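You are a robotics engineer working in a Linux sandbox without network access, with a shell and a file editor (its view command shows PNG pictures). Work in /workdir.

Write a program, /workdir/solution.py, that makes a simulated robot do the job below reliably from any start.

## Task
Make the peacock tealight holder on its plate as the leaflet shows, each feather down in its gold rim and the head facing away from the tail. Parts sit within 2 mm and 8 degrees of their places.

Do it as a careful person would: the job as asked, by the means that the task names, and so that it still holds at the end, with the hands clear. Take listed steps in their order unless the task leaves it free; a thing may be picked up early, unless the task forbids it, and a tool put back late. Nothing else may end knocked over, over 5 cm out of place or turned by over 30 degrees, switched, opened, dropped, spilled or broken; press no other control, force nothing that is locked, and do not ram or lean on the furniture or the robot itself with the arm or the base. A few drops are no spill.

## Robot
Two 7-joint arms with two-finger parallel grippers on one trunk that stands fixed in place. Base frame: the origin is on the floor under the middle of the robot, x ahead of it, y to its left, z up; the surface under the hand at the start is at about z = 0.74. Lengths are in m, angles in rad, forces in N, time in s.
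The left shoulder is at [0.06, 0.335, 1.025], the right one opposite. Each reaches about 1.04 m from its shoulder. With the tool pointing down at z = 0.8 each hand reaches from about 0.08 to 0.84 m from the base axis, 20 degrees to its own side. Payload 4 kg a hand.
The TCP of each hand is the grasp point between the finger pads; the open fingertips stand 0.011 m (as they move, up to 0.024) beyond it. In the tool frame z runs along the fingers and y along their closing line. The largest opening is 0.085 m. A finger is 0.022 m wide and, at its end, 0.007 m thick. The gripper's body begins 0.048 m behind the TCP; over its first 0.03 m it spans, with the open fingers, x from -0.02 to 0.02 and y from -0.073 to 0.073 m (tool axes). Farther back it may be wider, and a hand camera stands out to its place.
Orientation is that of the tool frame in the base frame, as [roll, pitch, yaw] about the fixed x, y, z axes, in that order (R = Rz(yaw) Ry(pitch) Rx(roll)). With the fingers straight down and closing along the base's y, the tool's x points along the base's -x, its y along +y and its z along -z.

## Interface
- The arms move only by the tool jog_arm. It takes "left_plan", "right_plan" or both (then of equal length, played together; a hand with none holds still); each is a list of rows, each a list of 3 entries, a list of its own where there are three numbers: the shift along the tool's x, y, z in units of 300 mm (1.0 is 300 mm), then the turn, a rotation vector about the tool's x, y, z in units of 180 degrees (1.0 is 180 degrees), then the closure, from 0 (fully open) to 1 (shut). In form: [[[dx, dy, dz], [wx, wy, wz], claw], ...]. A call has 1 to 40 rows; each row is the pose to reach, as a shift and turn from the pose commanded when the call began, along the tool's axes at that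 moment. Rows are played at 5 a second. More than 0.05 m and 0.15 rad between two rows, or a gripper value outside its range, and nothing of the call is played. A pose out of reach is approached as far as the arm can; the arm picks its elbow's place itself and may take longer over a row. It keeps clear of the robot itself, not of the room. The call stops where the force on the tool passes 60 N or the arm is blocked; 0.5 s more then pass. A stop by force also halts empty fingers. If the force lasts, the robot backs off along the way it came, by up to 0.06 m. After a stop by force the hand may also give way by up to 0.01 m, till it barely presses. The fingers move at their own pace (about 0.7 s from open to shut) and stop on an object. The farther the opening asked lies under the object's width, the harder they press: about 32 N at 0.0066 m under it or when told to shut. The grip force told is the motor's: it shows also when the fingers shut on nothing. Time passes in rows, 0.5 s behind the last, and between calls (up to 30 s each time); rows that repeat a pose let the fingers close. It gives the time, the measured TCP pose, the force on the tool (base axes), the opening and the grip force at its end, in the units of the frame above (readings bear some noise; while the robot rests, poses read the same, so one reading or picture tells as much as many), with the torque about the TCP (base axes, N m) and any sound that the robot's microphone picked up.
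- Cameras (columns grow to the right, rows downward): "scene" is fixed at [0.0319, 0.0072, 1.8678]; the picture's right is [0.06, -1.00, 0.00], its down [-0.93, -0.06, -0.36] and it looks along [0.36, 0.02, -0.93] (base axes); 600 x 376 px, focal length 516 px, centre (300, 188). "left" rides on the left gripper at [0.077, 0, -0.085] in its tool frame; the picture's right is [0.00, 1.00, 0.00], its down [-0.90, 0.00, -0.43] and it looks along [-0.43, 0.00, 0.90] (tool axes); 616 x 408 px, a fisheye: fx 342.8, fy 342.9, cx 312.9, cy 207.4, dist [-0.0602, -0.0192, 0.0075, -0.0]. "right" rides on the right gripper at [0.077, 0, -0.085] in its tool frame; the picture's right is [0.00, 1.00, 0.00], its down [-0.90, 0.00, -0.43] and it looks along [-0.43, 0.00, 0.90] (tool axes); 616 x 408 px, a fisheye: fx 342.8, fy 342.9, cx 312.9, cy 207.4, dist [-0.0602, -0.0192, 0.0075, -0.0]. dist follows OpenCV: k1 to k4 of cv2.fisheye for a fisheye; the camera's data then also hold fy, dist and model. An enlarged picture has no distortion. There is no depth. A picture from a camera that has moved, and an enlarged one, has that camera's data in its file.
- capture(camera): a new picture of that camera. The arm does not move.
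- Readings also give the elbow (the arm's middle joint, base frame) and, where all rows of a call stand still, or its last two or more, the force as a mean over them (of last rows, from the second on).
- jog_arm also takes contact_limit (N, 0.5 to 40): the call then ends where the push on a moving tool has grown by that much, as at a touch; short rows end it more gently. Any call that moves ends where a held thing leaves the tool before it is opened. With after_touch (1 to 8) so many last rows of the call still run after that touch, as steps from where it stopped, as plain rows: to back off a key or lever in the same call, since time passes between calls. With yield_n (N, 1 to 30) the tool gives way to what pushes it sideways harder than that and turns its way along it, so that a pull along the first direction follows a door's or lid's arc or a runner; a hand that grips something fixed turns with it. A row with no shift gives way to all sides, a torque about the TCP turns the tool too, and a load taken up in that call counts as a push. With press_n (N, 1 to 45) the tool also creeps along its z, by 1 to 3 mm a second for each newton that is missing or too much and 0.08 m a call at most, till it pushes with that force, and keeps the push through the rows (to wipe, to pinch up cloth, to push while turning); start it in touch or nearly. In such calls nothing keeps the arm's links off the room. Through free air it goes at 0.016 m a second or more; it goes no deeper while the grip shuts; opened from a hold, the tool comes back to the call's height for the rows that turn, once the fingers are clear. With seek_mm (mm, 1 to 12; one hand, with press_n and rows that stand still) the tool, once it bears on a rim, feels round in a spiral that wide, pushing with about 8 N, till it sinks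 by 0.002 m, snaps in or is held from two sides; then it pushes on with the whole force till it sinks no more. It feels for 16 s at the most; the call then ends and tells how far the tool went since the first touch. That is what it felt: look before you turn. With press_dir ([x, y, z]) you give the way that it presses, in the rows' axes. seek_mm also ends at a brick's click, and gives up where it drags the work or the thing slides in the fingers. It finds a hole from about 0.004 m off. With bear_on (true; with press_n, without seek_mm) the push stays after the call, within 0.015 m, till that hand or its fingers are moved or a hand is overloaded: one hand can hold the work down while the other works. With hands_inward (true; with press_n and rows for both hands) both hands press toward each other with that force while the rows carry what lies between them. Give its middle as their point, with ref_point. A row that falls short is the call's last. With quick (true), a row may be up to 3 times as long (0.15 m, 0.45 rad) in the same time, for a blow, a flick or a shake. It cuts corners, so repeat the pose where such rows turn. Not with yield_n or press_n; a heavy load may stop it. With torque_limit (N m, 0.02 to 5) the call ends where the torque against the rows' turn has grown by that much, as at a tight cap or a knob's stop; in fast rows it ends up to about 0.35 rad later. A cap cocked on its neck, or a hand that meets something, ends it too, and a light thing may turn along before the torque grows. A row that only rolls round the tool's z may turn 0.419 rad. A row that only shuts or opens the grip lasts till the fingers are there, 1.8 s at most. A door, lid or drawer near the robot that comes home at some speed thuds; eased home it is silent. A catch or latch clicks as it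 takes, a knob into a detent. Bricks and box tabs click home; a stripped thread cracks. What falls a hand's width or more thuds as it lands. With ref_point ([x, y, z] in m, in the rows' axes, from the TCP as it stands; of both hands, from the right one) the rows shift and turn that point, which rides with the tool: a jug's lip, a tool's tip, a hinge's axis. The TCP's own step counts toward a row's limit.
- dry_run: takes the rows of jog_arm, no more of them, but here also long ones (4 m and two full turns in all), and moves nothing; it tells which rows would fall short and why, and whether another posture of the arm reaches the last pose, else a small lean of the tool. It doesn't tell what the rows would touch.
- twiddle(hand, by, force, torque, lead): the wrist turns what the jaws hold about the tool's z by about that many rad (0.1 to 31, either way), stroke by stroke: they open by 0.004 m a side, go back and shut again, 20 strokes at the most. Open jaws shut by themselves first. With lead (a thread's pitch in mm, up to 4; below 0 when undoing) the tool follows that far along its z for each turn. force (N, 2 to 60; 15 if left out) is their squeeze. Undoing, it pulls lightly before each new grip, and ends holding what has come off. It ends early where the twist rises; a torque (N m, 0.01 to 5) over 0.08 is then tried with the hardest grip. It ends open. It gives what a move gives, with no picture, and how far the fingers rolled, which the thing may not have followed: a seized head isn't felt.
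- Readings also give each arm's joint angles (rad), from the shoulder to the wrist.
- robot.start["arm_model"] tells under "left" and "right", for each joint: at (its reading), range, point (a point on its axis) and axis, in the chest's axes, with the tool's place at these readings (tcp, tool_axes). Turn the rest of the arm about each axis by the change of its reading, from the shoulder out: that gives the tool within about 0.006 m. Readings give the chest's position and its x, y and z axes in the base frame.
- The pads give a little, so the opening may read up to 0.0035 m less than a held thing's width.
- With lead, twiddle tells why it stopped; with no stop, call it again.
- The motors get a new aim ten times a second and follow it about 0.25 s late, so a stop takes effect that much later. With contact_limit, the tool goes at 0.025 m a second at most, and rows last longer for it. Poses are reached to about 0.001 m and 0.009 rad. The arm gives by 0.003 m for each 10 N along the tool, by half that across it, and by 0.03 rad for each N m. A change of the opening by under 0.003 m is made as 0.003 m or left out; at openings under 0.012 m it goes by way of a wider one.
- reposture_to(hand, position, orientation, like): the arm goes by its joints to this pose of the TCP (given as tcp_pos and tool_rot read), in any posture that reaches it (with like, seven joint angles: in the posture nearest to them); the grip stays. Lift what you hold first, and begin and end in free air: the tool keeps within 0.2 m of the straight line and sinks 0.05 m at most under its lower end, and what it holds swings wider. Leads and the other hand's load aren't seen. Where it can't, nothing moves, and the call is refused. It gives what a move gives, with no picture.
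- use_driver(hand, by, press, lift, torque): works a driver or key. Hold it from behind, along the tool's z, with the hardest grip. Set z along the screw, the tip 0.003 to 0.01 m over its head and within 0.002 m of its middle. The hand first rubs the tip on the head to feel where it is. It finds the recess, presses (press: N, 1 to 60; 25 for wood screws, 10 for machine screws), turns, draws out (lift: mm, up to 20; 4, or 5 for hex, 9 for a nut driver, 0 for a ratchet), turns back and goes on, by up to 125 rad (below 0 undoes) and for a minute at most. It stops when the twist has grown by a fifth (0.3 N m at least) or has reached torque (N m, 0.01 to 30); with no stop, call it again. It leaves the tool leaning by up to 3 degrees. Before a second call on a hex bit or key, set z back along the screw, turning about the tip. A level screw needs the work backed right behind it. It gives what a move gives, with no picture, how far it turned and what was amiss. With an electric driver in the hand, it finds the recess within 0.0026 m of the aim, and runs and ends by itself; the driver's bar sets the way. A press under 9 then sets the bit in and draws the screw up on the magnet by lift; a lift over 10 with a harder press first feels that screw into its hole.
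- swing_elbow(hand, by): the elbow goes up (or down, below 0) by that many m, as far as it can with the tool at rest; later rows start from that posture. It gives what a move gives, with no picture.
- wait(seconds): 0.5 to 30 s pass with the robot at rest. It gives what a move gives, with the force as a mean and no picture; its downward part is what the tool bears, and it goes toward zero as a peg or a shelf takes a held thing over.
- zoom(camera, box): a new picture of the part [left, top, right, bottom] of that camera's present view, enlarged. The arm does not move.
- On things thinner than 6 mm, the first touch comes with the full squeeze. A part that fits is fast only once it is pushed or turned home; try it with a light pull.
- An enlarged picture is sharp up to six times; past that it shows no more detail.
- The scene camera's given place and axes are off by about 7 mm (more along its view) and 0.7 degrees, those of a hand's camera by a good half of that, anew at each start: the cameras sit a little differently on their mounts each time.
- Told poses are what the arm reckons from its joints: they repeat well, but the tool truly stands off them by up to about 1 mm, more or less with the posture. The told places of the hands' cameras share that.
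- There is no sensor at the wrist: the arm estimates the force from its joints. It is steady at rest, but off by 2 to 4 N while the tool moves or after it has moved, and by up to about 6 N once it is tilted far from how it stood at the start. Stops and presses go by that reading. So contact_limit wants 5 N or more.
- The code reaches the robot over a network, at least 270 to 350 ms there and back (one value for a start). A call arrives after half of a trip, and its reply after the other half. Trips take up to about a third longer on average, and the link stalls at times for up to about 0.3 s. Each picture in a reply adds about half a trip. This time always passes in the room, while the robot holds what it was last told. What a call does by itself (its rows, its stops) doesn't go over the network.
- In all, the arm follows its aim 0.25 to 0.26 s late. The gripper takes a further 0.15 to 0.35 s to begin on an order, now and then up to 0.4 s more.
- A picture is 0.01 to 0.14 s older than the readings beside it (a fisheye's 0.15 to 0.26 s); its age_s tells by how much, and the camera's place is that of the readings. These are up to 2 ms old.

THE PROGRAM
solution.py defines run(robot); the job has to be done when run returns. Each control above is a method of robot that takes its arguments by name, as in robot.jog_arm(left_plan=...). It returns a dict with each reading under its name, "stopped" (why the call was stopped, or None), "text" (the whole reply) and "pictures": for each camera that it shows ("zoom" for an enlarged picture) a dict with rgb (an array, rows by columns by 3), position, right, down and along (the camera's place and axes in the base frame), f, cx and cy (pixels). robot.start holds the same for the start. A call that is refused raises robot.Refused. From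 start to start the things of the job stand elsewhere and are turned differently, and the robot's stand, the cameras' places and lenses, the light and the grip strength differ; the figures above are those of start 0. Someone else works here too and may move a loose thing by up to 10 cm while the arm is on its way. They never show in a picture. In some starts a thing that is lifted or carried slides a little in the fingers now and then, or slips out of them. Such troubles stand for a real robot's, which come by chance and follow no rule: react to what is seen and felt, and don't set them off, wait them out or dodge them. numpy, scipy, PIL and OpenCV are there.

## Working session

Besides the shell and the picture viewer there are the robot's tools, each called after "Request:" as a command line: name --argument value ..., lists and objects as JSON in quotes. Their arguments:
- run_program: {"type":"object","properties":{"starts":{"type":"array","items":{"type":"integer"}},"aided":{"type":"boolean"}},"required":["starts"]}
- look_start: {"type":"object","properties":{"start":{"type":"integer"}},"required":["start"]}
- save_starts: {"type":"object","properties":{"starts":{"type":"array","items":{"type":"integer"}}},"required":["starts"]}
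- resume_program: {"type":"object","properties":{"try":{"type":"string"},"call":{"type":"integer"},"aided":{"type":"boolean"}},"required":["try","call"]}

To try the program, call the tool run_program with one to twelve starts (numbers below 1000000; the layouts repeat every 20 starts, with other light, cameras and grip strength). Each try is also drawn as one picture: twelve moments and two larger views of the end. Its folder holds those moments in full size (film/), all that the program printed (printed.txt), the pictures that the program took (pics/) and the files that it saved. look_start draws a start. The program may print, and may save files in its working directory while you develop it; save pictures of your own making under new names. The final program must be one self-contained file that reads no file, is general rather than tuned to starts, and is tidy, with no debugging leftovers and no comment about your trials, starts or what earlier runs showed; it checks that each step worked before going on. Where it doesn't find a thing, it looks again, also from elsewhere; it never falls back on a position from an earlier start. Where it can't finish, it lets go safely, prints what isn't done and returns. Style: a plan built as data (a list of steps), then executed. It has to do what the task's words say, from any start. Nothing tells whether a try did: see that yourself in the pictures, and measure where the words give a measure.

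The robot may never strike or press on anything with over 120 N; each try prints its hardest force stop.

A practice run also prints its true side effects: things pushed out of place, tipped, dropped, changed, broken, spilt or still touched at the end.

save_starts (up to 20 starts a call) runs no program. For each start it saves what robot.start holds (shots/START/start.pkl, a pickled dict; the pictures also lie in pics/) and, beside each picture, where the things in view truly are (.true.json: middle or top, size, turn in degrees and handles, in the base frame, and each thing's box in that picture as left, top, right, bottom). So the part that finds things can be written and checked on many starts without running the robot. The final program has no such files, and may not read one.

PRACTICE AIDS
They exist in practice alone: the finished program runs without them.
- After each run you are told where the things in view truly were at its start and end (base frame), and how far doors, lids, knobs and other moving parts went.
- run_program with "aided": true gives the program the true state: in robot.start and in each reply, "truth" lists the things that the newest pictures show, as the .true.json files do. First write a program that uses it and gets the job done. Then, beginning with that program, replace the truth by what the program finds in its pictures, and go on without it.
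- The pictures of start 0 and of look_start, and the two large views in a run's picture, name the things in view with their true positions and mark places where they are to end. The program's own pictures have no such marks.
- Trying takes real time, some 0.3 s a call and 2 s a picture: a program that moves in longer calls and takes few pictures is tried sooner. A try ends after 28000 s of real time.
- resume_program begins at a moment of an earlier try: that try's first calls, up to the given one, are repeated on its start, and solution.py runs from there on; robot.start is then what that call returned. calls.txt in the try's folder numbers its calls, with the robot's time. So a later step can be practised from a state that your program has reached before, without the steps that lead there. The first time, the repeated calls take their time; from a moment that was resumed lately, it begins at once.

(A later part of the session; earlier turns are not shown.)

```bash
cd /workdir && cat src/00_top.py src/10_geometry.py src/20_shapes.py src/30_view.py
```

```text
"""Builds the peacock tealight holder with two arms and their hand cameras.

The program surveys the table, calibrates each hand camera on the plate and on its own
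fingers, and then works through PLAN. Every part goes through the same loop until a
picture shows it seated: find it, choose a grasp, lift it, measure it in the fingers, and
either put it in its place or lay it down so that the next grasp is a better one.
"""
from dataclasses import dataclass, field
from functools import cached_property
from itertools import product

import cv2
import numpy as np
from scipy.optimize import least_squares
from scipy.spatial import ConvexHull
from scipy.spatial.transform import Rotation

MM = 0.001
DEG = np.pi / 180
UP = np.array([0.0, 0.0, 1.0])


class Trouble(Exception):
    """An attempt did not work out; the step looks again and tries anew."""


# ---------------------------------------------------------------- rigid motions

def pose(rotation=None, position=(0, 0, 0)):
    T = np.eye(4)
    if rotation is not None:
        T[:3, :3] = rotation
    T[:3, 3] = position
    return T


def shift(x=0.0, y=0.0, z=0.0):
    return pose(None, (x, y, z))


def spin(vector):
    return cv2.Rodrigues(np.asarray(vector, float))[0]


def turn(axis, angle):
    return pose(spin(np.eye(3)["xyz".index(axis)] * angle))


def inv(T):
    return pose(T[:3, :3].T, -T[:3, :3].T @ T[:3, 3])


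def moved(T, points):
    return np.asarray(points) @ T[:3, :3].T + T[:3, 3]


def twist(six):
    """The motion given by a shift and a rotation vector."""
    return pose(spin(six[3:]), six[:3])


def untwist(T):
    return np.r_[T[:3, 3], Rotation.from_matrix(T[:3, :3]).as_rotvec()]


def unit(v):
    return v / (np.linalg.norm(v, axis=-1, keepdims=True) + 1e-12)


def span(v):
    return float(np.linalg.norm(v))


def angle_between(a, b):
    return float(np.arctan2(span(np.cross(a, b)), np.dot(a, b)))


def rotation_onto(a, b):
    """The smallest rotation that takes direction a to direction b."""
    return spin(unit(np.cross(a, b)) * angle_between(a, b))


def heading(v):
    return float(np.arctan2(v[1], v[0]))


def raised(T, height):
    return shift(z=height) @ T


def backed(T, distance):
    """The tool drawn back along its own axis."""
    return T @ shift(z=-distance)


def upright(T):
    """The pose turned the shortest way so that its z points up."""
    return pose(rotation_onto(T[:3, 2], UP) @ T[:3, :3], T[:3, 3])


def lean(T):
    """The angle by which a tool is off pointing down the z of its frame."""
    return angle_between(T[:3, 2], -UP)


def tool_down(position, camera_side):
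    """A tool pointing straight down, its camera toward the heading camera_side."""
    return pose(None, position) @ turn("z", camera_side) @ turn("x", np.pi)


def circle(radius, z=0.0, x=0.0, n=40):
    a = np.arange(n) * 2 * np.pi / n
    return np.c_[x + radius * np.cos(a), radius * np.sin(a), np.full(n, z)]


def lattice(xs, ys, zs):
    return np.array(list(product(xs, ys, zs)), float)


# ---------------------------------------------------------------- shapes

class Solid:
    """A union of convex pieces, seen by its silhouette."""

    def __init__(self, *pieces):
        self.pieces = pieces
        self.points = np.vstack(pieces)

    def outline(self, view, T):
        """Points of the silhouette with a tangent and an outward direction, in the solid's frame."""
        cover = view.cover([moved(T, piece) for piece in self.pieces])
        found = []
        for piece in self.pieces:
            corners = piece[cv2.convexHull(view.project(moved(T, piece)).astype(np.float32), returnPoints=False)[:, 0]]
            sides = np.roll(corners, -1, 0) - corners
            ends = np.cumsum(np.linalg.norm(sides, axis=1))
            stops = np.arange(0.4 * MM, ends[-1], 0.8 * MM)
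            side = np.searchsorted(ends, stops)
            points = corners[side] + sides[side] - unit(sides[side]) * (ends[side] - stops)[:, None]
            found.append(np.stack([points, unit(sides[side]), points - piece.mean(0)]))
        points, tangents, outward = np.concatenate(found, 1)
        pixels, normals = view.across(T, points, tangents, outward)
        free = ~sample(cover, pixels + 2.0 * normals)
        return points[free], tangents[free], outward[free]


class Edges:
    """Sharp edges; with walls, only those whose wall faces away from the camera are used."""

    def __init__(self, points, tangents, outward, walls):
        self.points, self.tangents, self.outward, self.walls = points, tangents, outward, walls

    def outline(self, view, T):
        away = ((self.points - moved(inv(T), view.eye)) * self.outward).sum(1) > 2 * MM
        used = away | (not self.walls)
        return self.points[used], self.tangents[used], self.outward[used]


@dataclass
class Sunk:
    """A shape of which only what stands above a level can be seen."""
    shape: Solid
    level: float

    def outline(self, view, T):
        outline = self.shape.outline(view, T)
        return [values[moved(T, outline[0])[:, 2] > self.level] for values in outline]


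def teardrop(radius, tip_radius, length, z, n=32):
    return np.vstack([circle(radius, z, 0, n), circle(tip_radius, z, length, n)])


def feather_shape(radius, length):
    """Origin under the gem, x toward the tip, z through the gem."""
    layers = ((0.7, 0.0), (0.0, 0.9), (0.0, 10.3), (1.35, 11.8))
    return Solid(np.vstack([teardrop(radius - cut, 2.5 - cut, length, z) for cut, z in layers]) * MM)


def bangle_shape():
    section = ((29.6, 0), (31.0, 3), (31.0, 7), (29.6, 10), (27.6, 10), (26.7, 8.5), (26.7, 1.5), (27.6, 0))
    cuts = np.stack([circle(r, z, n=36) for r, z in section], 1) * MM
    return Solid(*[np.vstack([cuts[i - 1], cuts[i]]) for i in range(len(cuts))])


def cylinder(radius, height, n=48):
    return np.vstack([circle(radius, 0, n=n), circle(radius, height, n=n)]) * MM


def head_shape():
    """The blue body; origin under the tenon, x toward the beak."""
    sections = ((0.0, 12.6, 9.0, 0), (0.7, 23.8, 11.0, 1), (-0.1, 32.3, 9.3, -11), (-3.1, 44.5, 6.2, -8),
                (-4.1, 55.3, 5.7, 7), (-1.1, 64.4, 5.7, 40), (5.1, 67.4, 4.7, 84), (8.9, 65.3, 3.7, 128))
    cuts = [moved(shift(x, 0, z) @ turn("y", lean * DEG), circle(r, n=20)) * MM for x, z, r, lean in sections]
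    return Solid(*[np.vstack(pair) for pair in zip(cuts, cuts[1:])])


def annulus(outer, inner, z):
    outward = circle(1.0, n=120)
    return Edges(np.vstack([outward * radius + UP * z for radius in (outer, inner)]) * MM,
                 np.cross(UP, np.vstack([outward, outward])), np.vstack([outward, -outward]), walls=False)


@dataclass(frozen=True)
class Hold:
    """A way to pinch a part: the closing line, the width across it, and the line along which the pads bear."""
    axis: np.ndarray
    width: float
    line: np.ndarray
    cost: float = 0.0


def hold(angle, width, x, low, high, cost=0.0):
    """A hold from the side, the closing line turned by angle from the part's y."""
    heights = np.arange(low, high + 0.1)
    return Hold(turn("z", angle * DEG)[:3, 1], width * MM, np.c_[x + 0 * heights, 0 * heights, heights] * MM, cost)


@dataclass(frozen=True, eq=False)
class Kind:
    """One sort of part."""
    name: str
    form: str               # "feather", "round" or "head"
    colour: str
    shape: Solid            # what a camera sees in that colour
    body: np.ndarray        # points whose hull is the whole part
    holds: tuple = ()
    detail: tuple = None    # edges and their colour, where these show better than the silhouette
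    gaps: tuple = (3.5 * MM, 2 * MM)    # left between each open pad and the part, with much and with little room

    @cached_property
    def middle(self):
        return (self.body.min(0) + self.body.max(0)) / 2

    @cached_property
    def radius(self):
        return float(np.linalg.norm(self.body - self.middle, axis=1).max())

    @property
    def outline(self):
        return self.detail or (self.shape, self.colour)

    @property
    def reversible(self):
        """Whether it may lie either way up, as a bangle may."""
        return self.form == "round" and len(self.shape.pieces) > 1

    @property
    def pieces(self):
        """Convex pieces that cover the whole part."""
        return self.shape.pieces if self.reversible else [self.body]


def feather(name, colour, radius, length):
    shape = feather_shape(radius, length)
    holds = [hold(angle, 2 * radius, 0, 1, 10, abs(angle) / 15) for angle in (0, -10, 10, -19, 19)]
    holds.append(hold(90, radius + length + 2.5, (length + 2.5 - radius) / 2, 1, 10, 5.0))
    for way in (np.array([-0.45, side * 0.89, 0]) for side in (1, -1)):
        holds.append(Hold(UP, 12.5 * MM, (way * np.arange(-radius, radius)[:, None] + UP * 6) * MM, 2.0))
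    return Kind(name, "feather", colour, shape, shape.points, tuple(holds))


def round_part(name, colour, shape, radius, height, margin, detail=None):
    holds = tuple(hold(angle, 2 * radius, 0, margin, height - margin) for angle in range(0, 180, 15))
    return Kind(name, "round", colour, shape, cylinder(radius, height), holds, detail)


GREEN = feather("small green feather", "green", 8.0, 12.9)
TEAL = feather("large teal feather", "teal", 12.0, 20.9)
BLUE = feather("large blue feather", "blue", 12.0, 20.9)
PURPLE_BANGLE = round_part("purple bangle", "purple", bangle_shape(), 31, 10, 1)
GOLD_BANGLE = round_part("gold bangle", "gold", bangle_shape(), 31, 10, 1)
CUP = round_part("candle cup", "gold", Solid(cylinder(22.3, 21)), 22.4, 21, 1, (annulus(22.3, 20.4, 21), "shine"))
TEALIGHT = round_part("tealight", "white", Solid(circle(18.8, 15.6, n=48) * MM), 19, 16, 1)
TENON = lattice((-6.5, 6.5), (-4.5, 4.5), (0, 12.6)) * MM
CREST = np.array([(-6, 0, 79), (0.6, 0, 81), (7, 0, 79), (16.5, 0, 62)]) * MM
HEAD = Kind("peacock head", "head", "blue", head_shape(), np.vstack([head_shape().points, TENON, CREST]),
            tuple(hold(angle, 22, 0.6, 19, 29, abs(angle) / 45) for angle in range(-75, 91, 15)), gaps=(9 * MM, 3.5 * MM))
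STAND = Kind("wooden stand", "round", "wood", None, cylinder(15, 12))
PARTS = (GREEN, TEAL, BLUE, PURPLE_BANGLE, GOLD_BANGLE, CUP, TEALIGHT, HEAD)

# The plate's frame: origin on its top under the post's axis, x toward the tail.
PLATE_THICKNESS, MAT_THICKNESS = 12 * MM, 11 * MM
RIM_TOP, POST_TOP, SOCKET_TOP = 3 * MM, 30 * MM, 11.1 * MM
POST_FLOOR, CUP_FLOOR, CUP_HEIGHT = 22 * MM, 13.5 * MM, 21 * MM
POST = cylinder(26, 30)
INNER_RIMS = [turn("z", a * DEG) @ shift(66 * MM) @ turn("z", np.pi) for a in (-76, -38, 0, 38, 76)]
OUTER_RIMS = [turn("z", a * DEG) @ shift(104 * MM) @ turn("z", np.pi) for a in range(-90, 91, 30)]
RIMS = [(T, 9.5 * MM, 12.9 * MM) for T in INNER_RIMS] + [(T, 13.5 * MM, 20.9 * MM) for T in OUTER_RIMS]
RIM_WALL = 1.45 * MM
SOCKET = shift(-62 * MM) @ turn("z", np.pi)
SOCKET_HOLE, SOCKET_WALL = np.array([7.5, 5.5]) * MM, 3.7 * MM


def plate_outline():
    arc = np.linspace(-98, 98, 40) * DEG
    return np.vstack([125 * np.c_[np.cos(arc), np.sin(arc), 0 * arc], circle(20, 0, -70)]) * MM


def plate_fittings():
    """The gold rims, the post and the socket as convex bodies."""
    rims = [moved(T, np.vstack([teardrop(r + RIM_WALL, 4 * MM + RIM_WALL, length, z) for z in (0, RIM_TOP)]))
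            for T, r, length in RIMS]
    x, y = SOCKET_HOLE + SOCKET_WALL
    return rims + [POST, moved(SOCKET, lattice((-x, x), (-y, y), (0, SOCKET_TOP)))]


def plate_edges():
    """The top edges of the gold rims, the post and the socket."""
    points, outward = [], []
    for T, radius, length in RIMS:
        taper = np.arcsin((radius - 4 * MM) / length)
        normals = circle(1.0, n=int(radius / MM * 3))
        tip = (normals[:, :1] > np.sin(taper))
        wall = np.where(tip, normals * 4 * MM + (length, 0, 0), normals * radius)
        for side, share in product((1, -1), np.linspace(0.1, 0.9, int(length / MM / 2.2))):
            normal = np.array([np.sin(taper), side * np.cos(taper), 0])
            normals = np.vstack([normals, normal])
            wall = np.vstack([wall, normal * (radius + (4 * MM - radius) * share) + (length * share, 0, 0)])
        points += [moved(T, wall + normals * out + UP * RIM_TOP) for out in (0, RIM_WALL)]
        outward += [sign * normals @ T[:3, :3].T for sign in (-1, 1)]
    points.append(circle(25 * MM, POST_TOP, n=72))
    outward.append(circle(1.0, n=72))
    for (wall, sign), axis, side in product(((0, -1), (SOCKET_WALL, 1)), (0, 1), (1, -1)):
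        along = np.eye(3)[1 - axis] * (SOCKET_HOLE[1 - axis] + wall) * np.linspace(-0.8, 0.8, 8)[:, None]
        normal = np.eye(3)[axis] * side
        points.append(moved(SOCKET, along + normal * (SOCKET_HOLE[axis] + wall) + UP * SOCKET_TOP))
        outward.append(np.tile(sign * SOCKET[:3, :3] @ normal, (8, 1)))
    outward = np.vstack(outward)
    return Edges(np.vstack(points), np.cross(UP, outward), outward, walls=True)


PLATE_OUTLINE, PLATE_FITTINGS, PLATE_EDGES = plate_outline(), plate_fittings(), plate_edges()

# The gripper, in the tool frame.
FULL_OPENING, PAD_HALF_WIDTH, PAD_THICKNESS = 0.0853, 11 * MM, 7.5 * MM


def fingertip(opening):
    """How far the fingertips stand beyond the TCP; they swing on links as they close."""
    link, spread = 0.05715, 0.037
    return 0.0107 + np.sqrt(link ** 2 - (spread - (FULL_OPENING - opening) / 2) ** 2) - np.sqrt(link ** 2 - spread ** 2)


def gripper_bodies(opening):
    """Convex bodies that cover the fingers, their links and the palm."""
    tip, bodies = fingertip(opening), [lattice((-0.022, 0.022), (-0.05, 0.05), (-0.046, -0.085))]
    pad = ((11, 0, 0), (11, 7.5, 0), (8, 14, 11), (8, 16, 38), (11, 0, 38))
    link = ((12, -2, 36), (15, 33, 38), (15, 35, 55), (20, -12, 50))
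    for side in (1, -1):
        pad_points, link_points = (np.array([(s * x * MM, side * (opening / 2 + y * MM), tip - back * MM)
                                             for x, y, back in corners for s in (1, -1)]) for corners in (pad, link))
        root = lattice((-0.02, 0.02), (side * 0.005, side * 0.073), (-0.08,))
        bodies += [pad_points, np.vstack([link_points, root])]
    return bodies


def pad_edges(opening):
    """The inner edges and the ends of the pads that the hand camera sees against the room."""
    tip, x = fingertip(opening), PAD_HALF_WIDTH
    share = np.linspace(0, 1, 16)[:, None]
    lines = []
    for side in (1, -1):
        y = side * (opening / 2 - 0.2 * MM)
        lines += [((-x, y, tip - 5 * MM), (-x, y, tip - 30 * MM), (0, -side, 0)),
                  ((-7 * MM, y, tip), (7 * MM, y, tip), (0, 0, 1)),
                  ((x - 1.2 * MM, y + side * 1.5 * MM, tip - 0.6 * MM), (x - 1.2 * MM, y + side * 5.5 * MM, tip - 0.6 * MM), (0, 0, 1))]
    a, b, out = (np.array(column, float)[:, None] for column in zip(*lines))
    return Edges(*[v.reshape(-1, 3) for v in (a + (b - a) * share, unit(b - a) + 0 * share, out + 0 * share)], walls=False)


def finger_points(width, gap):
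    """Points on the fingers' ends, from where they stand gap off a part to where they have closed on it."""
    tip, points = fingertip(width), []
    for back, half, thickness in ((0, 9, 7.5), (2.5, 11, 7.5), (7, 11, 8), (11, 10, 14), (18, 11, 14), (26, 11, 15)):
        xs = np.linspace(-half, half, 6 if back < 1 else 2) * MM
        ys = width / 2 + np.linspace(0.7 * MM, gap + thickness * MM, 4)
        points.append(lattice(xs, np.r_[ys, -ys], (tip - back * MM,)))
    return np.vstack(points)


def hand_points(opening):
    """Points on the rest of the gripper, the camera and the wrist, with a margin."""
    tip, links = fingertip(opening), opening / 2 + np.array([0, 12, 24, 34]) * MM
    points = [lattice((-0.015, 0, 0.015), np.r_[links, -links], (tip - 0.038, tip - 0.052)),
              lattice((-0.02, 0, 0.02), np.linspace(-0.07, 0.07, 11), (-0.062, -0.078)),
              lattice((-0.02, 0, 0.02), np.linspace(-0.036, 0.036, 7), (-0.046,)),
              lattice(np.linspace(0.05, 0.098, 5), (-0.022, -0.007, 0.007, 0.022), (-0.074, -0.09, -0.11)),
              lattice((0.06, 0.085), (-0.045, -0.015, 0.015, 0.045), (-0.15, -0.19))]
    rings = ((0.04, 0.075), (0.04, 0.11), (0.05, 0.14), (0.05, 0.18), (0.05, 0.22), (0.055, 0.26), (0.065, 0.31), (0.065, 0.35))
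    return np.vstack(points + [circle(radius, -back, n=20) for radius, back in rings])


# ---------------------------------------------------------------- pictures

CAMERA = pose(spin([0, -25.48 * DEG, 0]) @ spin([0, 0, np.pi / 2]), (0.0768, 0.0, -0.0845))
WIDE_BOX = (70, 0, 556, 370)

# Per colour: the middle and half-width of its hue in degrees, and the chroma at which it begins.
HUES = {"green": (150, 38, 0.30), "teal": (212, 23, 0.38), "blue": (258, 22, 0.32), "purple": (306, 25, 0.32),
        "red": (3, 28, 0.22), "gold": (91, 21, 0.34), "wood": (58, 20, 0.13)}


def ramp(value, middle, width):
    return np.clip((value - middle) / width + 0.5, 0, 1)


def sample(mask, pixels):
    """The mask at these pixels; outside the picture its nearest border counts."""
    at = np.clip(np.round(pixels).astype(int), 0, np.array(mask.shape[::-1]) - 1)
    return mask[at[..., 1], at[..., 0]]


def disc(radius):
    size = 2 * max(int(round(radius)), 1) + 1
    return cv2.getStructuringElement(cv2.MORPH_ELLIPSE, (size, size))


@dataclass
class Lens:
    """What calibration finds for one hand camera: its mount's error and its colour of the felt."""
    mount: np.ndarray = field(default_factory=lambda: np.eye(4))
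    grey: np.ndarray = field(default_factory=lambda: np.array([155.0, 145.0, 121.0]))


class Image:
    """A white-balanced picture with maps, from 0 to 1, of how much each pixel is of a colour."""

    def __init__(self, rgb, cell):
        self.rgb, self.cell = rgb.astype(np.float32), cell
        self.maps = {}

    @cached_property
    def tone(self):
        r, g, b = cv2.split(np.log(cv2.GaussianBlur(self.rgb, (0, 0), 0.8) + 12))
        u, v = (r - g) / 2 ** 0.5, (r + g - 2 * b) / 6 ** 0.5
        return np.degrees(np.arctan2(v, u)), np.hypot(u, v), (r + g + b) / 3 - np.log(140)

    def map(self, colour):
        if colour not in self.maps:
            self.maps[colour] = self.compute(colour).astype(np.float32)
        return self.maps[colour]

    def compute(self, colour):
        hue, chroma, light = self.tone
        if colour == "shine":
            return cv2.GaussianBlur(self.rgb[..., 1] - 0.5 * self.rgb[..., 2], (0, 0), 0.6) / 60
        if colour == "dark":
            return np.clip(-np.log(cv2.GaussianBlur(self.rgb.max(2), (0, 0), 0.8) / 128 + 0.2), -0.1, 0.7) / 0.6
        if colour == "felt":
            return ramp(-chroma, -0.13, 0.1) * ramp(light, -0.85, 0.2)
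        if colour == "paper":
            return ramp(-chroma, -0.14, 0.12) * ramp(light, 0.0, 0.3)
        if colour == "white":
            scale = self.cell / (8 * MM)
            small = cv2.resize(np.clip(light * 80 + 160, 0, 255).astype(np.uint8), None, fx=scale, fy=scale,
                               interpolation=cv2.INTER_AREA)
            around = cv2.resize(cv2.medianBlur(small, 13).astype(np.float32), light.shape[::-1]) / 80 - 2
            return ramp(light - around, 0.25, 0.25) * ramp(-chroma, -0.22, 0.1) * ramp(light, -0.05, 0.2)
        middle, half, start = HUES[colour]
        off = np.abs((hue - middle + 180) % 360 - 180)
        likeness = ramp(chroma, start, 0.6 * start) * ramp(-off, -half, 8)
        if colour == "gold":
            r, g, b = cv2.split(self.rgb)
            return np.maximum(likeness, ramp(g, 180, 20) * ramp(g - b, 10, 12) * ramp(g - 0.75 * r - 0.25 * b, 0, 8))
        return likeness

    def blobs(self, colour, allowed):
        """The outer contours of the patches of a colour, with small gaps closed."""
        mask = ((self.map(colour) > 0.5) & allowed).astype(np.uint8)
        mask = cv2.morphologyEx(mask, cv2.MORPH_CLOSE, disc(1.5 * MM / self.cell))
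        if self.cell < 0.8 * MM:
            mask = cv2.morphologyEx(mask, cv2.MORPH_OPEN, disc(0.9 * MM / self.cell))
        contours = cv2.findContours(mask, cv2.RETR_EXTERNAL, cv2.CHAIN_APPROX_NONE)[0]
        return [c[:, 0] for c in contours if cv2.contourArea(cv2.convexHull(c)) * self.cell ** 2 > 60 * MM ** 2]


class View(Image):
    """An enlarged (pinhole) picture of a hand camera, with the place it was taken from."""

    def __init__(self, picture, lens, opening, distance):
        self.picture, self.lens, self.opening, self.distance = picture, lens, opening, distance
        self.raw = picture["rgb"]
        super().__init__(self.raw * (128 / lens.grey), distance / picture["f"])
        self.f = picture["f"]
        self.centre = np.array([picture["cx"], picture["cy"]]) - 0.5
        axes = np.array([picture["right"], picture["down"], picture["along"]]).T
        self.told = pose(Rotation.from_matrix(axes).as_matrix(), picture["position"])
        self.tool = self.told @ inv(CAMERA)

    def balanced(self):
        """The same view with the lens's present white balance."""
        return View(self.picture, self.lens, self.opening, self.distance)

    @property
    def camera(self):
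        return self.told @ self.lens.mount

    @property
    def eye(self):
        return self.camera[:3, 3]

    def project(self, points):
        q = moved(inv(self.camera), points)
        return q[..., :2] / np.maximum(q[..., 2:], 0.01) * self.f + self.centre

    def rays(self, pixels):
        flat = (np.asarray(pixels, float) - self.centre) / self.f
        return np.concatenate([flat, np.ones_like(flat[..., :1])], -1) @ self.camera[:3, :3].T

    def on_level(self, pixels, z):
        """Where the rays through these pixels meet the level z."""
        rays = self.rays(pixels)
        return self.eye + rays * (z - self.eye[2]) / np.minimum(rays[..., 2:], -1e-3)

    def contains(self, pixels, border=2):
        size = np.array(self.raw.shape[1::-1])
        return ((pixels >= border) & (pixels <= size - 1 - border)).all(-1)

    def across(self, T, points, tangents, outward):
        """The pixels of edge points and the edges' outward normals in the picture."""
        pixels = self.project(moved(T, points))
        along = unit(self.project(moved(T, points + 1e-4 * tangents)) - pixels)
        normals = along[:, ::-1] * (1, -1)
        out = self.project(moved(T, points + 1e-4 * unit(outward))) - pixels
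        return pixels, normals * np.sign((normals * out).sum(1))[:, None]

    def cover(self, bodies, margin=0):
        """The mask of the pixels that convex bodies cover, grown by a margin in pixels."""
        mask = np.zeros(self.raw.shape[:2], np.uint8)
        for body in bodies:
            hull = cv2.convexHull(np.clip(self.project(body), -3e4, 3e4).astype(np.float32))
            cv2.fillConvexPoly(mask, np.round(hull * 16).astype(np.int32), 1, shift=4)
        return (cv2.dilate(mask, disc(margin)) if margin else mask) > 0

    def gripper(self):
        """The mask of the hand's own fingers."""
        return self.cover([moved(self.tool, body) for body in gripper_bodies(self.opening)], self.f / 70)


class Overhead(Image):
    """Views laid flat on one level and seen from above; each spot comes from the nearest camera."""

    def __init__(self, views, blind, low, high, level, cell):
        self.low, self.level = np.array(low, float), level
        x, y = np.meshgrid(*(np.arange(a, b, cell) for a, b in zip(low, high)))
        self.points = np.dstack([x, y, np.full_like(x, level)])
        nearest = np.full(x.shape, np.inf)
        rgb = np.full(self.points.shape, 128, np.float32)
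        for view in views:
            pixels = view.project(self.points).astype(np.float32)
            distance = np.linalg.norm(self.points - view.eye, axis=2)
            better = view.contains(pixels) & ~sample(blind(view), pixels) & (distance < nearest)
            smooth = cv2.GaussianBlur(view.raw * (128 / view.lens.grey).astype(np.float32), (0, 0), 0.4 * max(cell / view.cell, 0.5))
            rgb[better] = cv2.remap(smooth, pixels, None, cv2.INTER_LINEAR)[better]
            nearest[better] = distance[better]
        self.seen = np.isfinite(nearest)
        super().__init__(rgb, cell)

    def place(self, pixels):
        pixels = np.asarray(pixels, float)
        return np.concatenate([pixels * self.cell + self.low, np.full_like(pixels[..., :1], self.level)], -1)
```

```bash
cd /workdir && cat src/35_fit.py src/40_arm.py src/50_world.py
```

```text
# ---------------------------------------------------------------- fitting shapes to pictures

FREE = (0.05, 0.05, 0.05, 1.0, 1.0, 1.0)
SLIDING = (0.02, 0.02, 1e-5, 1e-4, 1e-4, 0.2)


@dataclass
class Fit:
    pose: np.ndarray
    support: float = 0.0        # the share of the expected outline that was found
    count: int = 0
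    information: np.ndarray = None


def find_edges(view, colour, pixels, normals, reach, exact):
    """How far along each normal, in pixels, the colour ends, and how sharply.

    With exact, the edge is then set on the steepest change of the picture itself.
    """
    step = 0.75
    width = int(np.clip(reach / 3, 2, 1.4 * MM / view.cell + 2) / step)
    count = int(reach / step) + width + 4
    offsets = np.arange(-count, count + 1) * step
    lines = (pixels[:, None] + normals[:, None] * offsets[:, None]).astype(np.float32)

    def profile(layer):
        return cv2.remap(layer, lines, None, cv2.INTER_LINEAR, borderMode=cv2.BORDER_REPLICATE)

    def peak(values, width):
        sums = np.cumsum(values, 1)
        drop = (2 * sums[:, width:-width] - sums[:, :-2 * width] - sums[:, 2 * width:]) / width
        at = offsets[width:-width] + step / 2
        best = (drop * np.exp(-0.6 * (at / reach) ** 2) * (np.abs(at) <= reach))[:, 1:-1].argmax(1) + 1
        before, top, after = (drop[np.arange(len(drop)), best + k] for k in (-1, 0, 1))
        return at[best] + step * np.clip((before - after) / np.minimum(2 * (before - 2 * top + after), -1e-6), -1, 1), top

    found, sharpness = peak(profile(view.map(colour)), width)
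    if exact:
        rgb = profile(view.rgb)
        inside, outside = (rgb[:, np.abs(offsets - side * 2.5) < 1.6].mean(1) for side in (-1, 1))
        found = peak((rgb * unit(inside - outside)[:, None]).sum(2), 2)[0]
    return found, sharpness


def stiffness_of(give, axes):
    """The spring that holds a pose, from how far it may give along and about the axes."""
    both = np.kron(np.eye(2), axes)
    return both @ np.diag(1 / np.square(give)) @ both.T


def settle(points, normals, levels, T, start, stiffness, slack):
    """Moves T so that its points come onto their planes (normal . x = level); outliers are ignored."""
    for _ in range(5):
        gaps = (moved(T, points) * normals).sum(1) - levels
        local = normals @ T[:3, :3]
        jacobian = np.c_[local, np.cross(points, local)]
        weights = 1 / (1 + (gaps / slack) ** 2) ** 1.5 / (2 * slack) ** 2
        information = (jacobian.T * weights) @ jacobian
        pull = (jacobian.T * weights) @ gaps + stiffness @ untwist(inv(start) @ T)
        T = T @ twist(-np.linalg.solve(information + stiffness, pull))
    return T, (moved(T, points) * normals).sum(1) - levels, information


def align(model, colour, views, start, reach, give=FREE, blind=None, exact=True, axes=np.eye(3)):
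    """Fits a model's outline to the edges in the views, searching within reach of the pose start.

    give is how far the pose may stray along and about the axes; blind(view) masks what is hidden.
    """
    stiffness = stiffness_of(give, start[:3, :3].T @ axes)
    T, finest = start, max(0.4 * MM, 2 * max(view.cell for view in views))
    masks = [blind(view) if blind else None for view in views]
    reaches = [reach] + list(np.geomspace(reach, finest, max(int(np.log(reach / finest) / 0.45), 0) + 2)) + [finest]
    for stage, reach in enumerate(reaches):
        points, normals, levels, expected = [], [], [], 0
        for view, mask in zip(views, masks):
            outline = model.outline(view, T)
            pixels, across = view.across(T, *outline)
            shown = view.contains(pixels, 5) & (True if mask is None else ~sample(mask, pixels))
            if not shown.any():
                continue
            pixels, across = pixels[shown], across[shown]
            offsets, sharpness = find_edges(view, colour, pixels, across, reach / view.cell,
                                            exact and stage >= len(reaches) - 2)
            edge, clear = pixels + across * offsets[:, None], sharpness > 0.12
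            planes = unit(np.cross(view.rays(edge), view.rays(edge + across[:, ::-1] * (1, -1))))[clear]
            points.append(outline[0][shown][clear])
            normals.append(planes)
            levels.append(planes @ view.eye)
            expected += len(pixels)
        if sum(map(len, points)) < 15:
            return Fit(start)
        T, gaps, information = settle(np.vstack(points), np.vstack(normals), np.concatenate(levels),
                                      T, start, stiffness, 0.4 * reach)
    count = int((np.abs(gaps) < 0.75 * finest).sum())
    return Fit(T, count / expected, count, information)


def orientations(form):
    """Rotations spread over all that look different for this form of part."""
    count = 600 if form == "round" else 200
    z = 1 - 2 * np.arange(count) / count
    around = np.arange(count) * 2.39996
    ups = np.c_[np.sqrt(1 - z ** 2) * np.cos(around), np.sqrt(1 - z ** 2) * np.sin(around), z]
    tilts = [rotation_onto(UP, up) for up in ups if form == "head" or up[2] > -0.05]
    yaws = [0.0] if form == "round" else np.arange(0, 360, 15) * DEG
    return np.array([tilt @ spin(UP * yaw) for tilt in tilts for yaw in yaws], np.float32)


ORIENTATIONS = {form: orientations(form) for form in ("feather", "round", "head")}


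def poses_within(kind, views, contours):
    """The poses, best first, in which the part fills the hulls of its patches in two or more views."""
    normals, levels = [], []
    directions = circle(1.0, n=28)[:, :2]
    for view, contour in zip(views, contours):
        edge = directions * ((contour @ directions.T).max(0)[:, None] + 0.5)
        planes = unit(np.cross(view.rays(edge), view.rays(edge + directions[:, ::-1] * (1, -1))))
        planes *= np.sign(((view.rays(edge + directions) - view.rays(edge)) * planes).sum(1))[:, None]
        normals.append(planes)
        levels.append(planes @ view.eye)
    normals, levels = np.vstack(normals), np.concatenate(levels)
    points, rotations = kind.shape.points, ORIENTATIONS[kind.form]
    corners = points[ConvexHull(points, qhull_options="QJ").vertices].astype(np.float32)
    turned = normals.astype(np.float32) @ rotations
    room = levels - np.concatenate([(chunk @ corners.T).max(2) for chunk in np.array_split(turned, 24)])
    places = room @ np.linalg.pinv(normals).T
    misfit = np.abs(room - places @ normals.T).mean(1)
    results, damping = [], stiffness_of([0.02] * 3 + [0.2] * 3, np.eye(3))
    for _ in range(6):
        best = misfit.argmin()
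        T = pose(Rotation.from_matrix(rotations[best]).as_matrix(), places[best])
        for slack in (3, 2, 1.5, 1, 1, 0.7):
            touching = corners[(normals @ T[:3, :3] @ corners.T).argmax(1)].astype(float)
            T, gaps, _ = settle(touching, normals, levels, T, T, damping, slack * MM)
        results.append((float(np.minimum(np.abs(gaps), 3 * MM).mean()), T))
        misfit[(rotations * rotations[best]).sum((1, 2)) > 1 + 2 * np.cos(35 * DEG)] = np.inf
    return sorted(results, key=lambda result: result[0])


def calibrate(lens, plate_views, finger_view, plate):
    """Finds the camera's mount from views of the plate and of the fingers; returns the plate's pose and the misfit."""
    jitter = np.diag(np.square([0.3 * MM] * 3 + [0.001] * 3))

    def sighting(view, fit):
        covariance = np.linalg.inv(6 * fit.information + np.eye(6)) + jitter
        return inv(view.camera) @ fit.pose, np.linalg.cholesky(np.linalg.inv(covariance)).T

    for reach in (8 * MM, 2 * MM):
        fits = [align(PLATE_EDGES, "shine", [view], plate, reach, blind=View.gripper, exact=False) for view in plate_views]
        pads = align(pad_edges(finger_view.opening), "dark", [finger_view], finger_view.tool, reach / 2, give=[0.01] * 6)
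        if min(fit.support for fit in fits) < 0.5 or pads.support < 0.6:
            raise Trouble("the plate or the fingers were not seen clearly")
        plates = [(view.told, *sighting(view, fit)) for view, fit in zip(plate_views, fits)]
        fingers, weight = sighting(finger_view, pads)

        def unpack(x):
            return twist(x[:6]), plate @ shift(*x[6:9]) @ turn("z", x[9])

        def residuals(x):
            mount, place = unpack(x)
            return np.concatenate([w @ untwist(inv(place) @ told @ mount @ seen) for told, seen, w in plates]
                                  + [weight @ untwist(CAMERA @ mount @ fingers), x[:6] / 0.008])

        solution = least_squares(residuals, np.zeros(10), x_scale=1e-3)
        lens.mount, plate = unpack(solution.x)
    return plate, float(np.abs(solution.fun).max())


# ---------------------------------------------------------------- the arms

class Chain:
    """Kinematics of one arm, from the model in robot.start."""

    def __init__(self, start, side):
        model = start["arm_model"][side]
        chest = pose(np.array(start["chest axes"]).T, start["chest position"])
        self.zero = np.array(model["at"])
        self.limits = np.array(model["range"])
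        self.points = moved(chest, model["point"])
        self.axes = unit(np.array(model["axis"]) @ chest[:3, :3].T)
        self.tool = chest @ pose(Rotation.from_matrix(np.array(model["tool_axes"]).T).as_matrix(), model["tcp"])
        self.shoulder = self.points[1]

    def forward(self, joints):
        """The tool's pose and the Jacobian."""
        T, points, axes = np.eye(4), np.empty((7, 3)), np.empty((7, 3))
        for i, (point, axis) in enumerate(zip(self.points, self.axes)):
            points[i], axes[i] = T[:3, :3] @ point + T[:3, 3], T[:3, :3] @ axis
            rotation = spin(axis * (joints[i] - self.zero[i]))
            T = T @ pose(rotation, point - rotation @ point)
        T = T @ self.tool
        return T, np.vstack([np.cross(axes, T[:3, 3] - points).T, axes.T])

    def converge(self, joints, goal):
        joints = joints.copy()
        for _ in range(30):
            T, jacobian = self.forward(joints)
            error = np.r_[goal[:3, 3] - T[:3, 3], cv2.Rodrigues(goal[:3, :3] @ T[:3, :3].T)[0].ravel()]
            if span(error) < 1e-4:
                return (joints + np.pi) % (2 * np.pi) - np.pi
            jacobian[:, 2] = 0
            step = jacobian.T @ np.linalg.solve(jacobian @ jacobian.T + 1e-4 * np.eye(6), error)
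            joints += step * min(1.0, 0.5 / np.abs(step).max())
        return None

    def allows(self, joints):
        """Whether a posture keeps off the joints' limits."""
        return bool(((joints > self.limits[:, 0] + 0.05) & (joints < self.limits[:, 1] - 0.05)).all() and joints[3] > 0.25)

    def solve(self, goal):
        """An elbow-up posture for the pose, away from joint limits and singularities, or None."""
        wrist = moved(goal, [0, 0, -0.31]) - self.shoulder
        if not 0.30 < span(wrist) < 0.725:
            return None
        for swivel in (0.0, 0.35, -0.35, 0.7, -0.7):
            joints = np.array([0.0, 0.6, swivel, 1.5, 0.0, 1.1, 0.0])
            T = self.forward(joints)[0]
            bearing = heading(wrist) - heading(T[:3, 3] - self.shoulder)
            joints[0] = ((bearing + np.pi) % (2 * np.pi) - np.pi) * np.sign(self.axes[0, 2])
            T, jacobian = self.forward(joints)
            joints[6] = heading(T[:3, :3].T @ goal[:3, 0]) * np.sign(jacobian[3:, 6] @ T[:3, 2])
            joints = self.converge(joints, goal)
            if joints is None:
                continue
            slack = np.minimum(joints - self.limits[:, 0], self.limits[:, 1] - joints)
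            if slack.min() > 0.12 and slack[6] > 0.2 and joints[3] > 0.35 and joints[5] > 0.3 and abs(joints[4]) < 2.0:
                return joints
        return None


class Arm:
    """One arm with its gripper and hand camera."""

    def __init__(self, robot, side):
        self.robot, self.side = robot, side
        self.chain = Chain(robot.start, side)
        self.lens = Lens()
        self.closure = 0.0
        self.load = None
        self.read(robot.start)
        self.aim = self.tcp

    def read(self, reply):
        told = {name[len(self.side) + 1:]: value for name, value in reply.items() if name.startswith(self.side + "_")}
        self.tcp = pose(Rotation.from_euler("xyz", told["tool_rot"]).as_matrix(), told["tcp_pos"])
        self.joints = np.array(told["joint angles"])
        self.opening = told["gripper_width"]
        self.force = np.array(told["wrist_force"])
        self.stopped = reply["stopped"]

    def arrive(self, reply, goal):
        """Takes in a move's reply; says whether the move ran to its end."""
        self.read(reply)
        done = not self.stopped and span(self.tcp[:3, 3] - goal[:3, 3]) < 6 * MM
        self.aim = goal if done else self.tcp
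        return done

    def hop(self, goal, joints, splits=2):
        """Goes by the joints to the pose, in the posture given; a refused move is tried in halves."""
        try:
            reply = self.robot.reposture_to(
                hand=self.side, position=goal[:3, 3].tolist(), like=joints.tolist(),
                orientation=Rotation.from_matrix(goal[:3, :3]).as_euler("xyz").tolist())
        except self.robot.Refused as refusal:
            if not splits:
                raise Trouble(f"the {self.side} arm cannot go there: {refusal}") from None
            middle = (self.joints + joints) / 2
            return self.hop(self.chain.forward(middle)[0], middle, splits - 1) and self.hop(goal, joints, splits - 1)
        return self.arrive(reply, goal)

    def glide(self, goal, pace=0.03, rest=0, **options):
        """Goes in a straight line to the pose, in rows no longer than pace."""
        way = untwist(inv(self.aim) @ goal)
        count = int(np.clip(np.ceil(max(span(way[:3]) / pace, span(way[3:]) / 0.1)), 1, 40 - rest))
        shares = np.r_[np.arange(1, count + 1) / count, np.ones(rest)]
        rows = [[(way[:3] * s / 0.3).tolist(), (way[3:] * s / np.pi).tolist(), self.closure] for s in shares]
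        try:
            reply = self.robot.jog_arm(**{self.side + "_plan": rows}, **options)
        except self.robot.Refused as refusal:
            raise Trouble(f"the {self.side} arm cannot go there: {refusal}") from None
        return self.arrive(reply, goal)

    def set_opening(self, opening):
        closure = float(np.clip(1 - opening / FULL_OPENING, 0, 1))
        if closure != self.closure:
            self.closure = closure
            self.glide(self.aim, rest=1)

    @property
    def gripping(self):
        """Whether something keeps the fingers from closing as far as they were told."""
        return self.opening > (1 - self.closure) * FULL_OPENING + 2 * MM

    def extent(self):
        """Points on the hand and on what it holds, in the tool frame."""
        load = [moved(self.load.pose, self.load.kind.body)] if self.load else []
        return np.vstack([hand_points(self.opening), finger_points(self.opening, 0)] + load)

    def look(self, point=None, radius=0.0):
        """A picture of the ball of that radius round the point, or a wide one."""
        box, distance = WIDE_BOX, 0.45
        if point is not None:
            q = moved(inv(self.aim @ CAMERA @ self.lens.mount), point)
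            off = np.arctan2(span(q[:2]), q[2])
            middle = np.array([313, 207]) + 343 * off * (1 - 0.06 * off ** 2 - 0.02 * off ** 4) * unit(q[:2])
            middle = np.clip(middle, 20, (596, 388))
            half = max(343 * np.arctan2(radius, span(q)), 35)
            box, distance = np.clip(np.r_[middle - half, middle + half], 0, (616, 408, 616, 408)), q[2]
        reply = self.robot.zoom(camera=self.side, box=[int(v) for v in box])
        return View(reply["pictures"]["zoom"], self.lens, self.opening, distance)


# ---------------------------------------------------------------- what is on the table

MAT_HALF = np.array([0.150, 0.350])
LEAFLET_HALF, LEAFLET_LENGTH, LEAFLET_LEAN = 0.21, 0.305, 30 * DEG
LEAFLET = Solid(moved(turn("y", LEAFLET_LEAN), lattice((0,), (-LEAFLET_HALF, LEAFLET_HALF), (0.004, LEAFLET_LENGTH))))
FELT = Solid(lattice(*[(3 * MM - half, half - 3 * MM) for half in MAT_HALF], (0,)))
AREA = (np.array([0.0, -1.0]), np.array([1.15, 0.9]))
WALL_BEYOND_MAT = 0.28


@dataclass(eq=False)
class Thing:
    """A loose thing; its pose is known once it has been looked at closely."""
    kind: Kind
    place: np.ndarray
    pose: np.ndarray = None
    distance: float = 0.0       # from how near it has been seen
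    sightings: int = 1
    support: float = 0.8        # how well its pose fitted the pictures
    failures: int = 0


def rectangle(x0, x1, y0, y1):
    return lattice((x0, x1), (y0, y1), (0,))


def match(overhead, evidence, patches, yaws):
    """The level pose at which weighted patches best match the evidence, and the score out of 1."""
    half = int(max(np.linalg.norm(points[:, :2], axis=1).max() for points, _ in patches) / overhead.cell) + 1
    padded = np.pad(evidence * overhead.seen, half).astype(np.float32)
    best = (-1.0, None)
    for yaw in yaws:
        template = np.zeros((2 * half + 1,) * 2, np.float32)
        for points, weight in patches:
            corners = moved(turn("z", yaw), points)[:, :2] / overhead.cell + half
            cv2.fillConvexPoly(template, cv2.convexHull(np.round(corners * 16).astype(np.int32)), weight, shift=4)
        _, score, _, at = cv2.minMaxLoc(cv2.matchTemplate(padded, template / np.abs(template).sum(), cv2.TM_CCORR))
        if score > best[0]:
            best = (score, pose(None, overhead.place(at)) @ turn("z", yaw))
    return best[1], best[0]


def recognise(view, colour, contour, level):
    """The loose thing that a patch of colour may be, or None."""
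    hull = cv2.convexHull(contour)
    middle, sides, _ = cv2.minAreaRect((view.on_level(hull[:, 0], level)[:, :2] / MM).astype(np.float32))
    short, long = np.sort(sides) + view.cell / MM
    inside = cv2.fillConvexPoly(np.zeros(view.raw.shape[:2], np.uint8), hull, 1) > 0
    own = inside & (view.map(colour) > 0.5)
    filled, light = own.sum() / inside.sum(), np.percentile(view.tone[2][own], 30)
    if colour == "gold":
        kind = None if long < 36 or long > 90 or short < 18 else CUP if filled > 0.6 else GOLD_BANGLE
    elif colour == "white":
        kind = TEALIGHT if 28 < long < 50 and short > 18 and filled > 0.7 else None
    elif colour == "purple":
        kind = PURPLE_BANGLE if long > 35 else None
    elif colour == "wood":
        kind = STAND if 18 < long < 38 and short > 14 else None
    elif colour == "blue" and (long > 48 or light < -1.5):
        kind = HEAD if 18 < long < 130 else None
    else:
        kind = {"green": GREEN, "teal": TEAL, "blue": BLUE}[colour] if 12 < long < 80 and short > 7 else None
    place = np.r_[np.array(middle) * MM, level]
    return kind and Thing(kind, place, distance=span(place - view.eye))


class Relief:
    """The height of whatever stands on each spot of the table."""
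    CELL = 1 * MM

    def __init__(self, table, bodies):
        heights = np.full(np.round((AREA[1] - AREA[0]) / self.CELL).astype(int)[::-1], table, np.float32)
        for body in sorted(bodies, key=lambda body: body[:, 2].max()):
            corners = np.round((body[:, :2] - AREA[0]) / self.CELL * 16).astype(np.int32)
            cv2.fillConvexPoly(heights, cv2.convexHull(corners), float(body[:, 2].max()), shift=4)
        self.layers = {0: heights}

    def gap(self, points, margin):
        """How far the lowest of the points (last but one axis) stays above the things within a margin of it."""
        cells = round(margin / self.CELL)
        if cells not in self.layers:
            self.layers[cells] = cv2.dilate(self.layers[0], np.ones((2 * cells + 1,) * 2))
        return (points[..., 2] - sample(self.layers[cells], (points[..., :2] - AREA[0]) / self.CELL)).min(-1)


class World:
    """What the cameras have found so far."""

    def __init__(self):
        self.table = 0.74
        self.plate = self.mat = self.leaflet = None
        self.things = []
        self.seated = {}        # slot -> pose in the plate's frame

    @property
    def felt(self):
        return self.table + MAT_THICKNESS

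    def on_plate(self, point):
        outline = cv2.convexHull(PLATE_OUTLINE[:, :2].astype(np.float32))
        return cv2.pointPolygonTest(outline, moved(inv(self.plate), point)[:2].tolist(), False) > 0

    def forget(self, thing):
        self.things = [other for other in self.things if other is not thing]

    def add(self, thing):
        """Notes an examined thing in place of the earlier sightings of it."""
        body = cv2.convexHull(self.body_of(thing)[:, :2].astype(np.float32))
        self.things = [other for other in self.things if other.kind.colour != thing.kind.colour
                       or cv2.pointPolygonTest(body, other.place[:2].tolist(), True) < -8 * MM] + [thing]

    def ground(self, point):
        """The height of the table, mat or plate under a point."""
        if self.on_plate(point):
            return self.plate[2, 3]
        return self.felt if (np.abs(moved(inv(self.mat), point)[:2]) < MAT_HALF + 5 * MM).all() else self.table

    def body_of(self, thing):
        if thing.pose is not None:
            return moved(thing.pose, thing.kind.body)
        return thing.place * (1, 1, 0) + circle(thing.kind.radius, self.ground(thing.place) + np.ptp(thing.kind.body[:, 2]) + 2 * MM)

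    def seated_bodies(self, but=None):
        return [moved(self.plate @ T, slot.kind.body) for slot, T in self.seated.items() if slot is not but]

    def leaflet_body(self):
        foot = rectangle(-0.004, 0.19, -LEAFLET_HALF - 0.004, LEAFLET_HALF + 0.004)
        top = LEAFLET.points[LEAFLET.points[:, 2] > 0.1] * (1, 1.03, 1.03)
        return moved(self.leaflet, np.vstack([foot, top]))

    def relief(self, without=None):
        """The obstacles, leaving out one loose thing; before the survey, anything may be as tall as the leaflet."""
        if self.plate is None:
            return Relief(self.table + LEAFLET_LENGTH * np.cos(LEAFLET_LEAN), [])
        bodies = [moved(self.mat, rectangle(*(np.outer(MAT_HALF + 1 * MM, (-1, 1)).ravel()))), moved(self.plate, PLATE_OUTLINE)]
        bodies += [moved(self.plate, body) for body in PLATE_FITTINGS] + self.seated_bodies()
        bodies += [self.body_of(thing) for thing in self.things if without is None or not (
            thing is without or thing.pose is None and span((thing.place - without.place)[:2]) < 0.7 * without.kind.radius)]
        bodies += [moved(self.mat, rectangle(-1, 1, -1.5, -MAT_HALF[1] - WALL_BEYOND_MAT) + UP)]
        if self.leaflet is not None:
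            side = LEAFLET_HALF + 3 * MM
            for rise in np.arange(0.01, LEAFLET_LENGTH * np.cos(LEAFLET_LEAN) + 0.02, 0.01):
                strip = rectangle((rise - 0.01) * np.tan(LEAFLET_LEAN) - 6 * MM, 0.2, -side, side)
                bodies.append(moved(self.leaflet, strip + UP * rise))
        return Relief(self.table, bodies)

    def blind(self, view):
        """The pixels in which the table cannot be seen."""
        if self.leaflet is None:
            return view.gripper()
        return view.gripper() | view.cover([self.leaflet_body()], 2)

    def fixtures(self, view, colour, but=None):
        """The pixels where that colour belongs to the plate or to what is already seated on it."""
        bodies = [moved(self.plate @ T, slot.kind.body) for slot, T in self.seated.items()
                  if slot is not but and (slot.kind.colour == colour or colour in ("gold", "white"))]
        if colour in ("gold", "white"):
            bodies += [moved(self.plate, body) for body in PLATE_FITTINGS]
        if colour == "wood":
            felt = view.cover([moved(self.mat, FELT.points * (0.97, 0.985, 1))])
            return ~felt | view.cover([moved(self.plate, PLATE_OUTLINE * 1.05)])
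        return view.cover(bodies, 2.0 * MM / view.cell + 1)

    def find_plate(self, views):
        """Finds the plate roughly, by its red outline; says whether it did."""
        overhead = Overhead(views, self.blind, *AREA, self.felt + PLATE_THICKNESS, 4 * MM)
        evidence = overhead.map("red") - np.maximum(overhead.map("felt"), overhead.map("wood"))
        plate, score = match(overhead, evidence, [(PLATE_OUTLINE * 1.2, -1.0), (PLATE_OUTLINE, 1.0)], np.arange(0, 360, 4) * DEG)
        if score > 0.35:
            self.plate = plate
        return score > 0.35

    def find_furniture(self, views):
        """Finds the mat and the leaflet."""
        overhead = Overhead(views, View.gripper, *AREA, self.felt, 3 * MM)
        wood, (x, y) = overhead.map("wood"), MAT_HALF
        patches = [(rectangle(-x - 0.03, x + 0.03, -y - 0.03, y + 0.03), -1.0), (rectangle(-x, x, -y, y), 1.0),
                   (rectangle(0.03 - x, x - 0.03, 0.03 - y, y - 0.03), 0.1)]
        mat, score = match(overhead, 1 - 2 * wood, patches, np.arange(-45, 46, 1.5) * DEG)
        if score < 0.4:
            raise Trouble("the mat was not found")
        self.mat = align(FELT, "felt", views, mat, 8 * MM, SLIDING, View.gripper).pose

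        on_mat = (np.abs(moved(inv(self.mat), overhead.points)[..., :2]) < MAT_HALF + 3 * MM).all(-1)
        near = np.linalg.norm(overhead.points - self.mat[:3, 3], axis=2) < 0.5
        evidence = ((1 - wood) * ramp(overhead.tone[2], -0.3, 0.4) - wood) * (near & ~on_mat)
        y = LEAFLET_HALF
        patches = [(rectangle(-0.025, 0.05, -y - 0.06, y + 0.06), -1.0), (rectangle(0, 0.05, -y, y), 1.0)]
        leaflet, score = match(overhead, evidence, patches, heading(self.mat[:3, 0]) + np.arange(-45, 46, 1.5) * DEG)
        if score < 0.45:
            raise Trouble("the leaflet was not found")
        self.leaflet = align(LEAFLET, "paper", views, raised(leaflet, -MAT_THICKNESS), 20 * MM, SLIDING, View.gripper).pose

    def sightings(self, view, colour, but=None):
        """The things of a colour that a view shows whole, each with its contour."""
        blind, found = self.blind(view), []
        edge = cv2.dilate(blind.astype(np.uint8), disc(2)) > 0
        for contour in view.blobs(colour, ~blind & ~self.fixtures(view, colour, but)):
            if not view.contains(contour).all() or sample(edge, contour).mean() > 0.15:
                continue
            rough = view.on_level(contour.mean(0), self.felt)
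            if (np.abs(moved(inv(self.mat), rough)[:2]) < MAT_HALF + 0.24).all():
                thing = recognise(view, colour, contour, self.ground(rough) + 7 * MM)
                found += [(thing, contour)] if thing else []
        return found

    def same(self, view, old, new, contour):
        """Whether a new sighting is of a thing that is already known."""
        slack = 0.015 * new.distance + 3 * MM
        if old.pose is None:
            return span((new.place - old.place)[:2]) < 0.6 * max(old.kind.radius, new.kind.radius) + slack
        outline = cv2.convexHull(view.project(self.body_of(old)).astype(np.float32))
        return cv2.pointPolygonTest(outline, contour.mean(0).tolist(), True) > -slack * view.f / new.distance

    def notice(self, view):
        """Brings the list of loose things up to date with a view."""
        blind = cv2.dilate(self.blind(view).astype(np.uint8), disc(0.02 / view.cell)) > 0
        missed = []
        for thing in self.things:
            rim = view.project(thing.place + circle(thing.kind.radius + 0.015, n=8))
            if span(thing.place - view.eye) < 0.32 and view.contains(rim).all() and not sample(blind, rim).any():
                missed.append(thing)
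        for colour in ("green", "teal", "blue", "purple", "gold", "white", "wood"):
            for new, contour in self.sightings(view, colour):
                twins = [old for old in self.things if old.kind.colour == colour and self.same(view, old, new, contour)]
                if not twins:
                    self.things.append(new)
                    continue
                old = min(twins, key=lambda old: span(new.place - old.place))
                old.sightings += 1
                missed = [thing for thing in missed if thing is not old]
                if old.pose is None and new.distance < old.distance:
                    old.kind, old.place, old.distance = new.kind, new.place, new.distance
        self.things = [thing for thing in self.things if thing not in missed]
```

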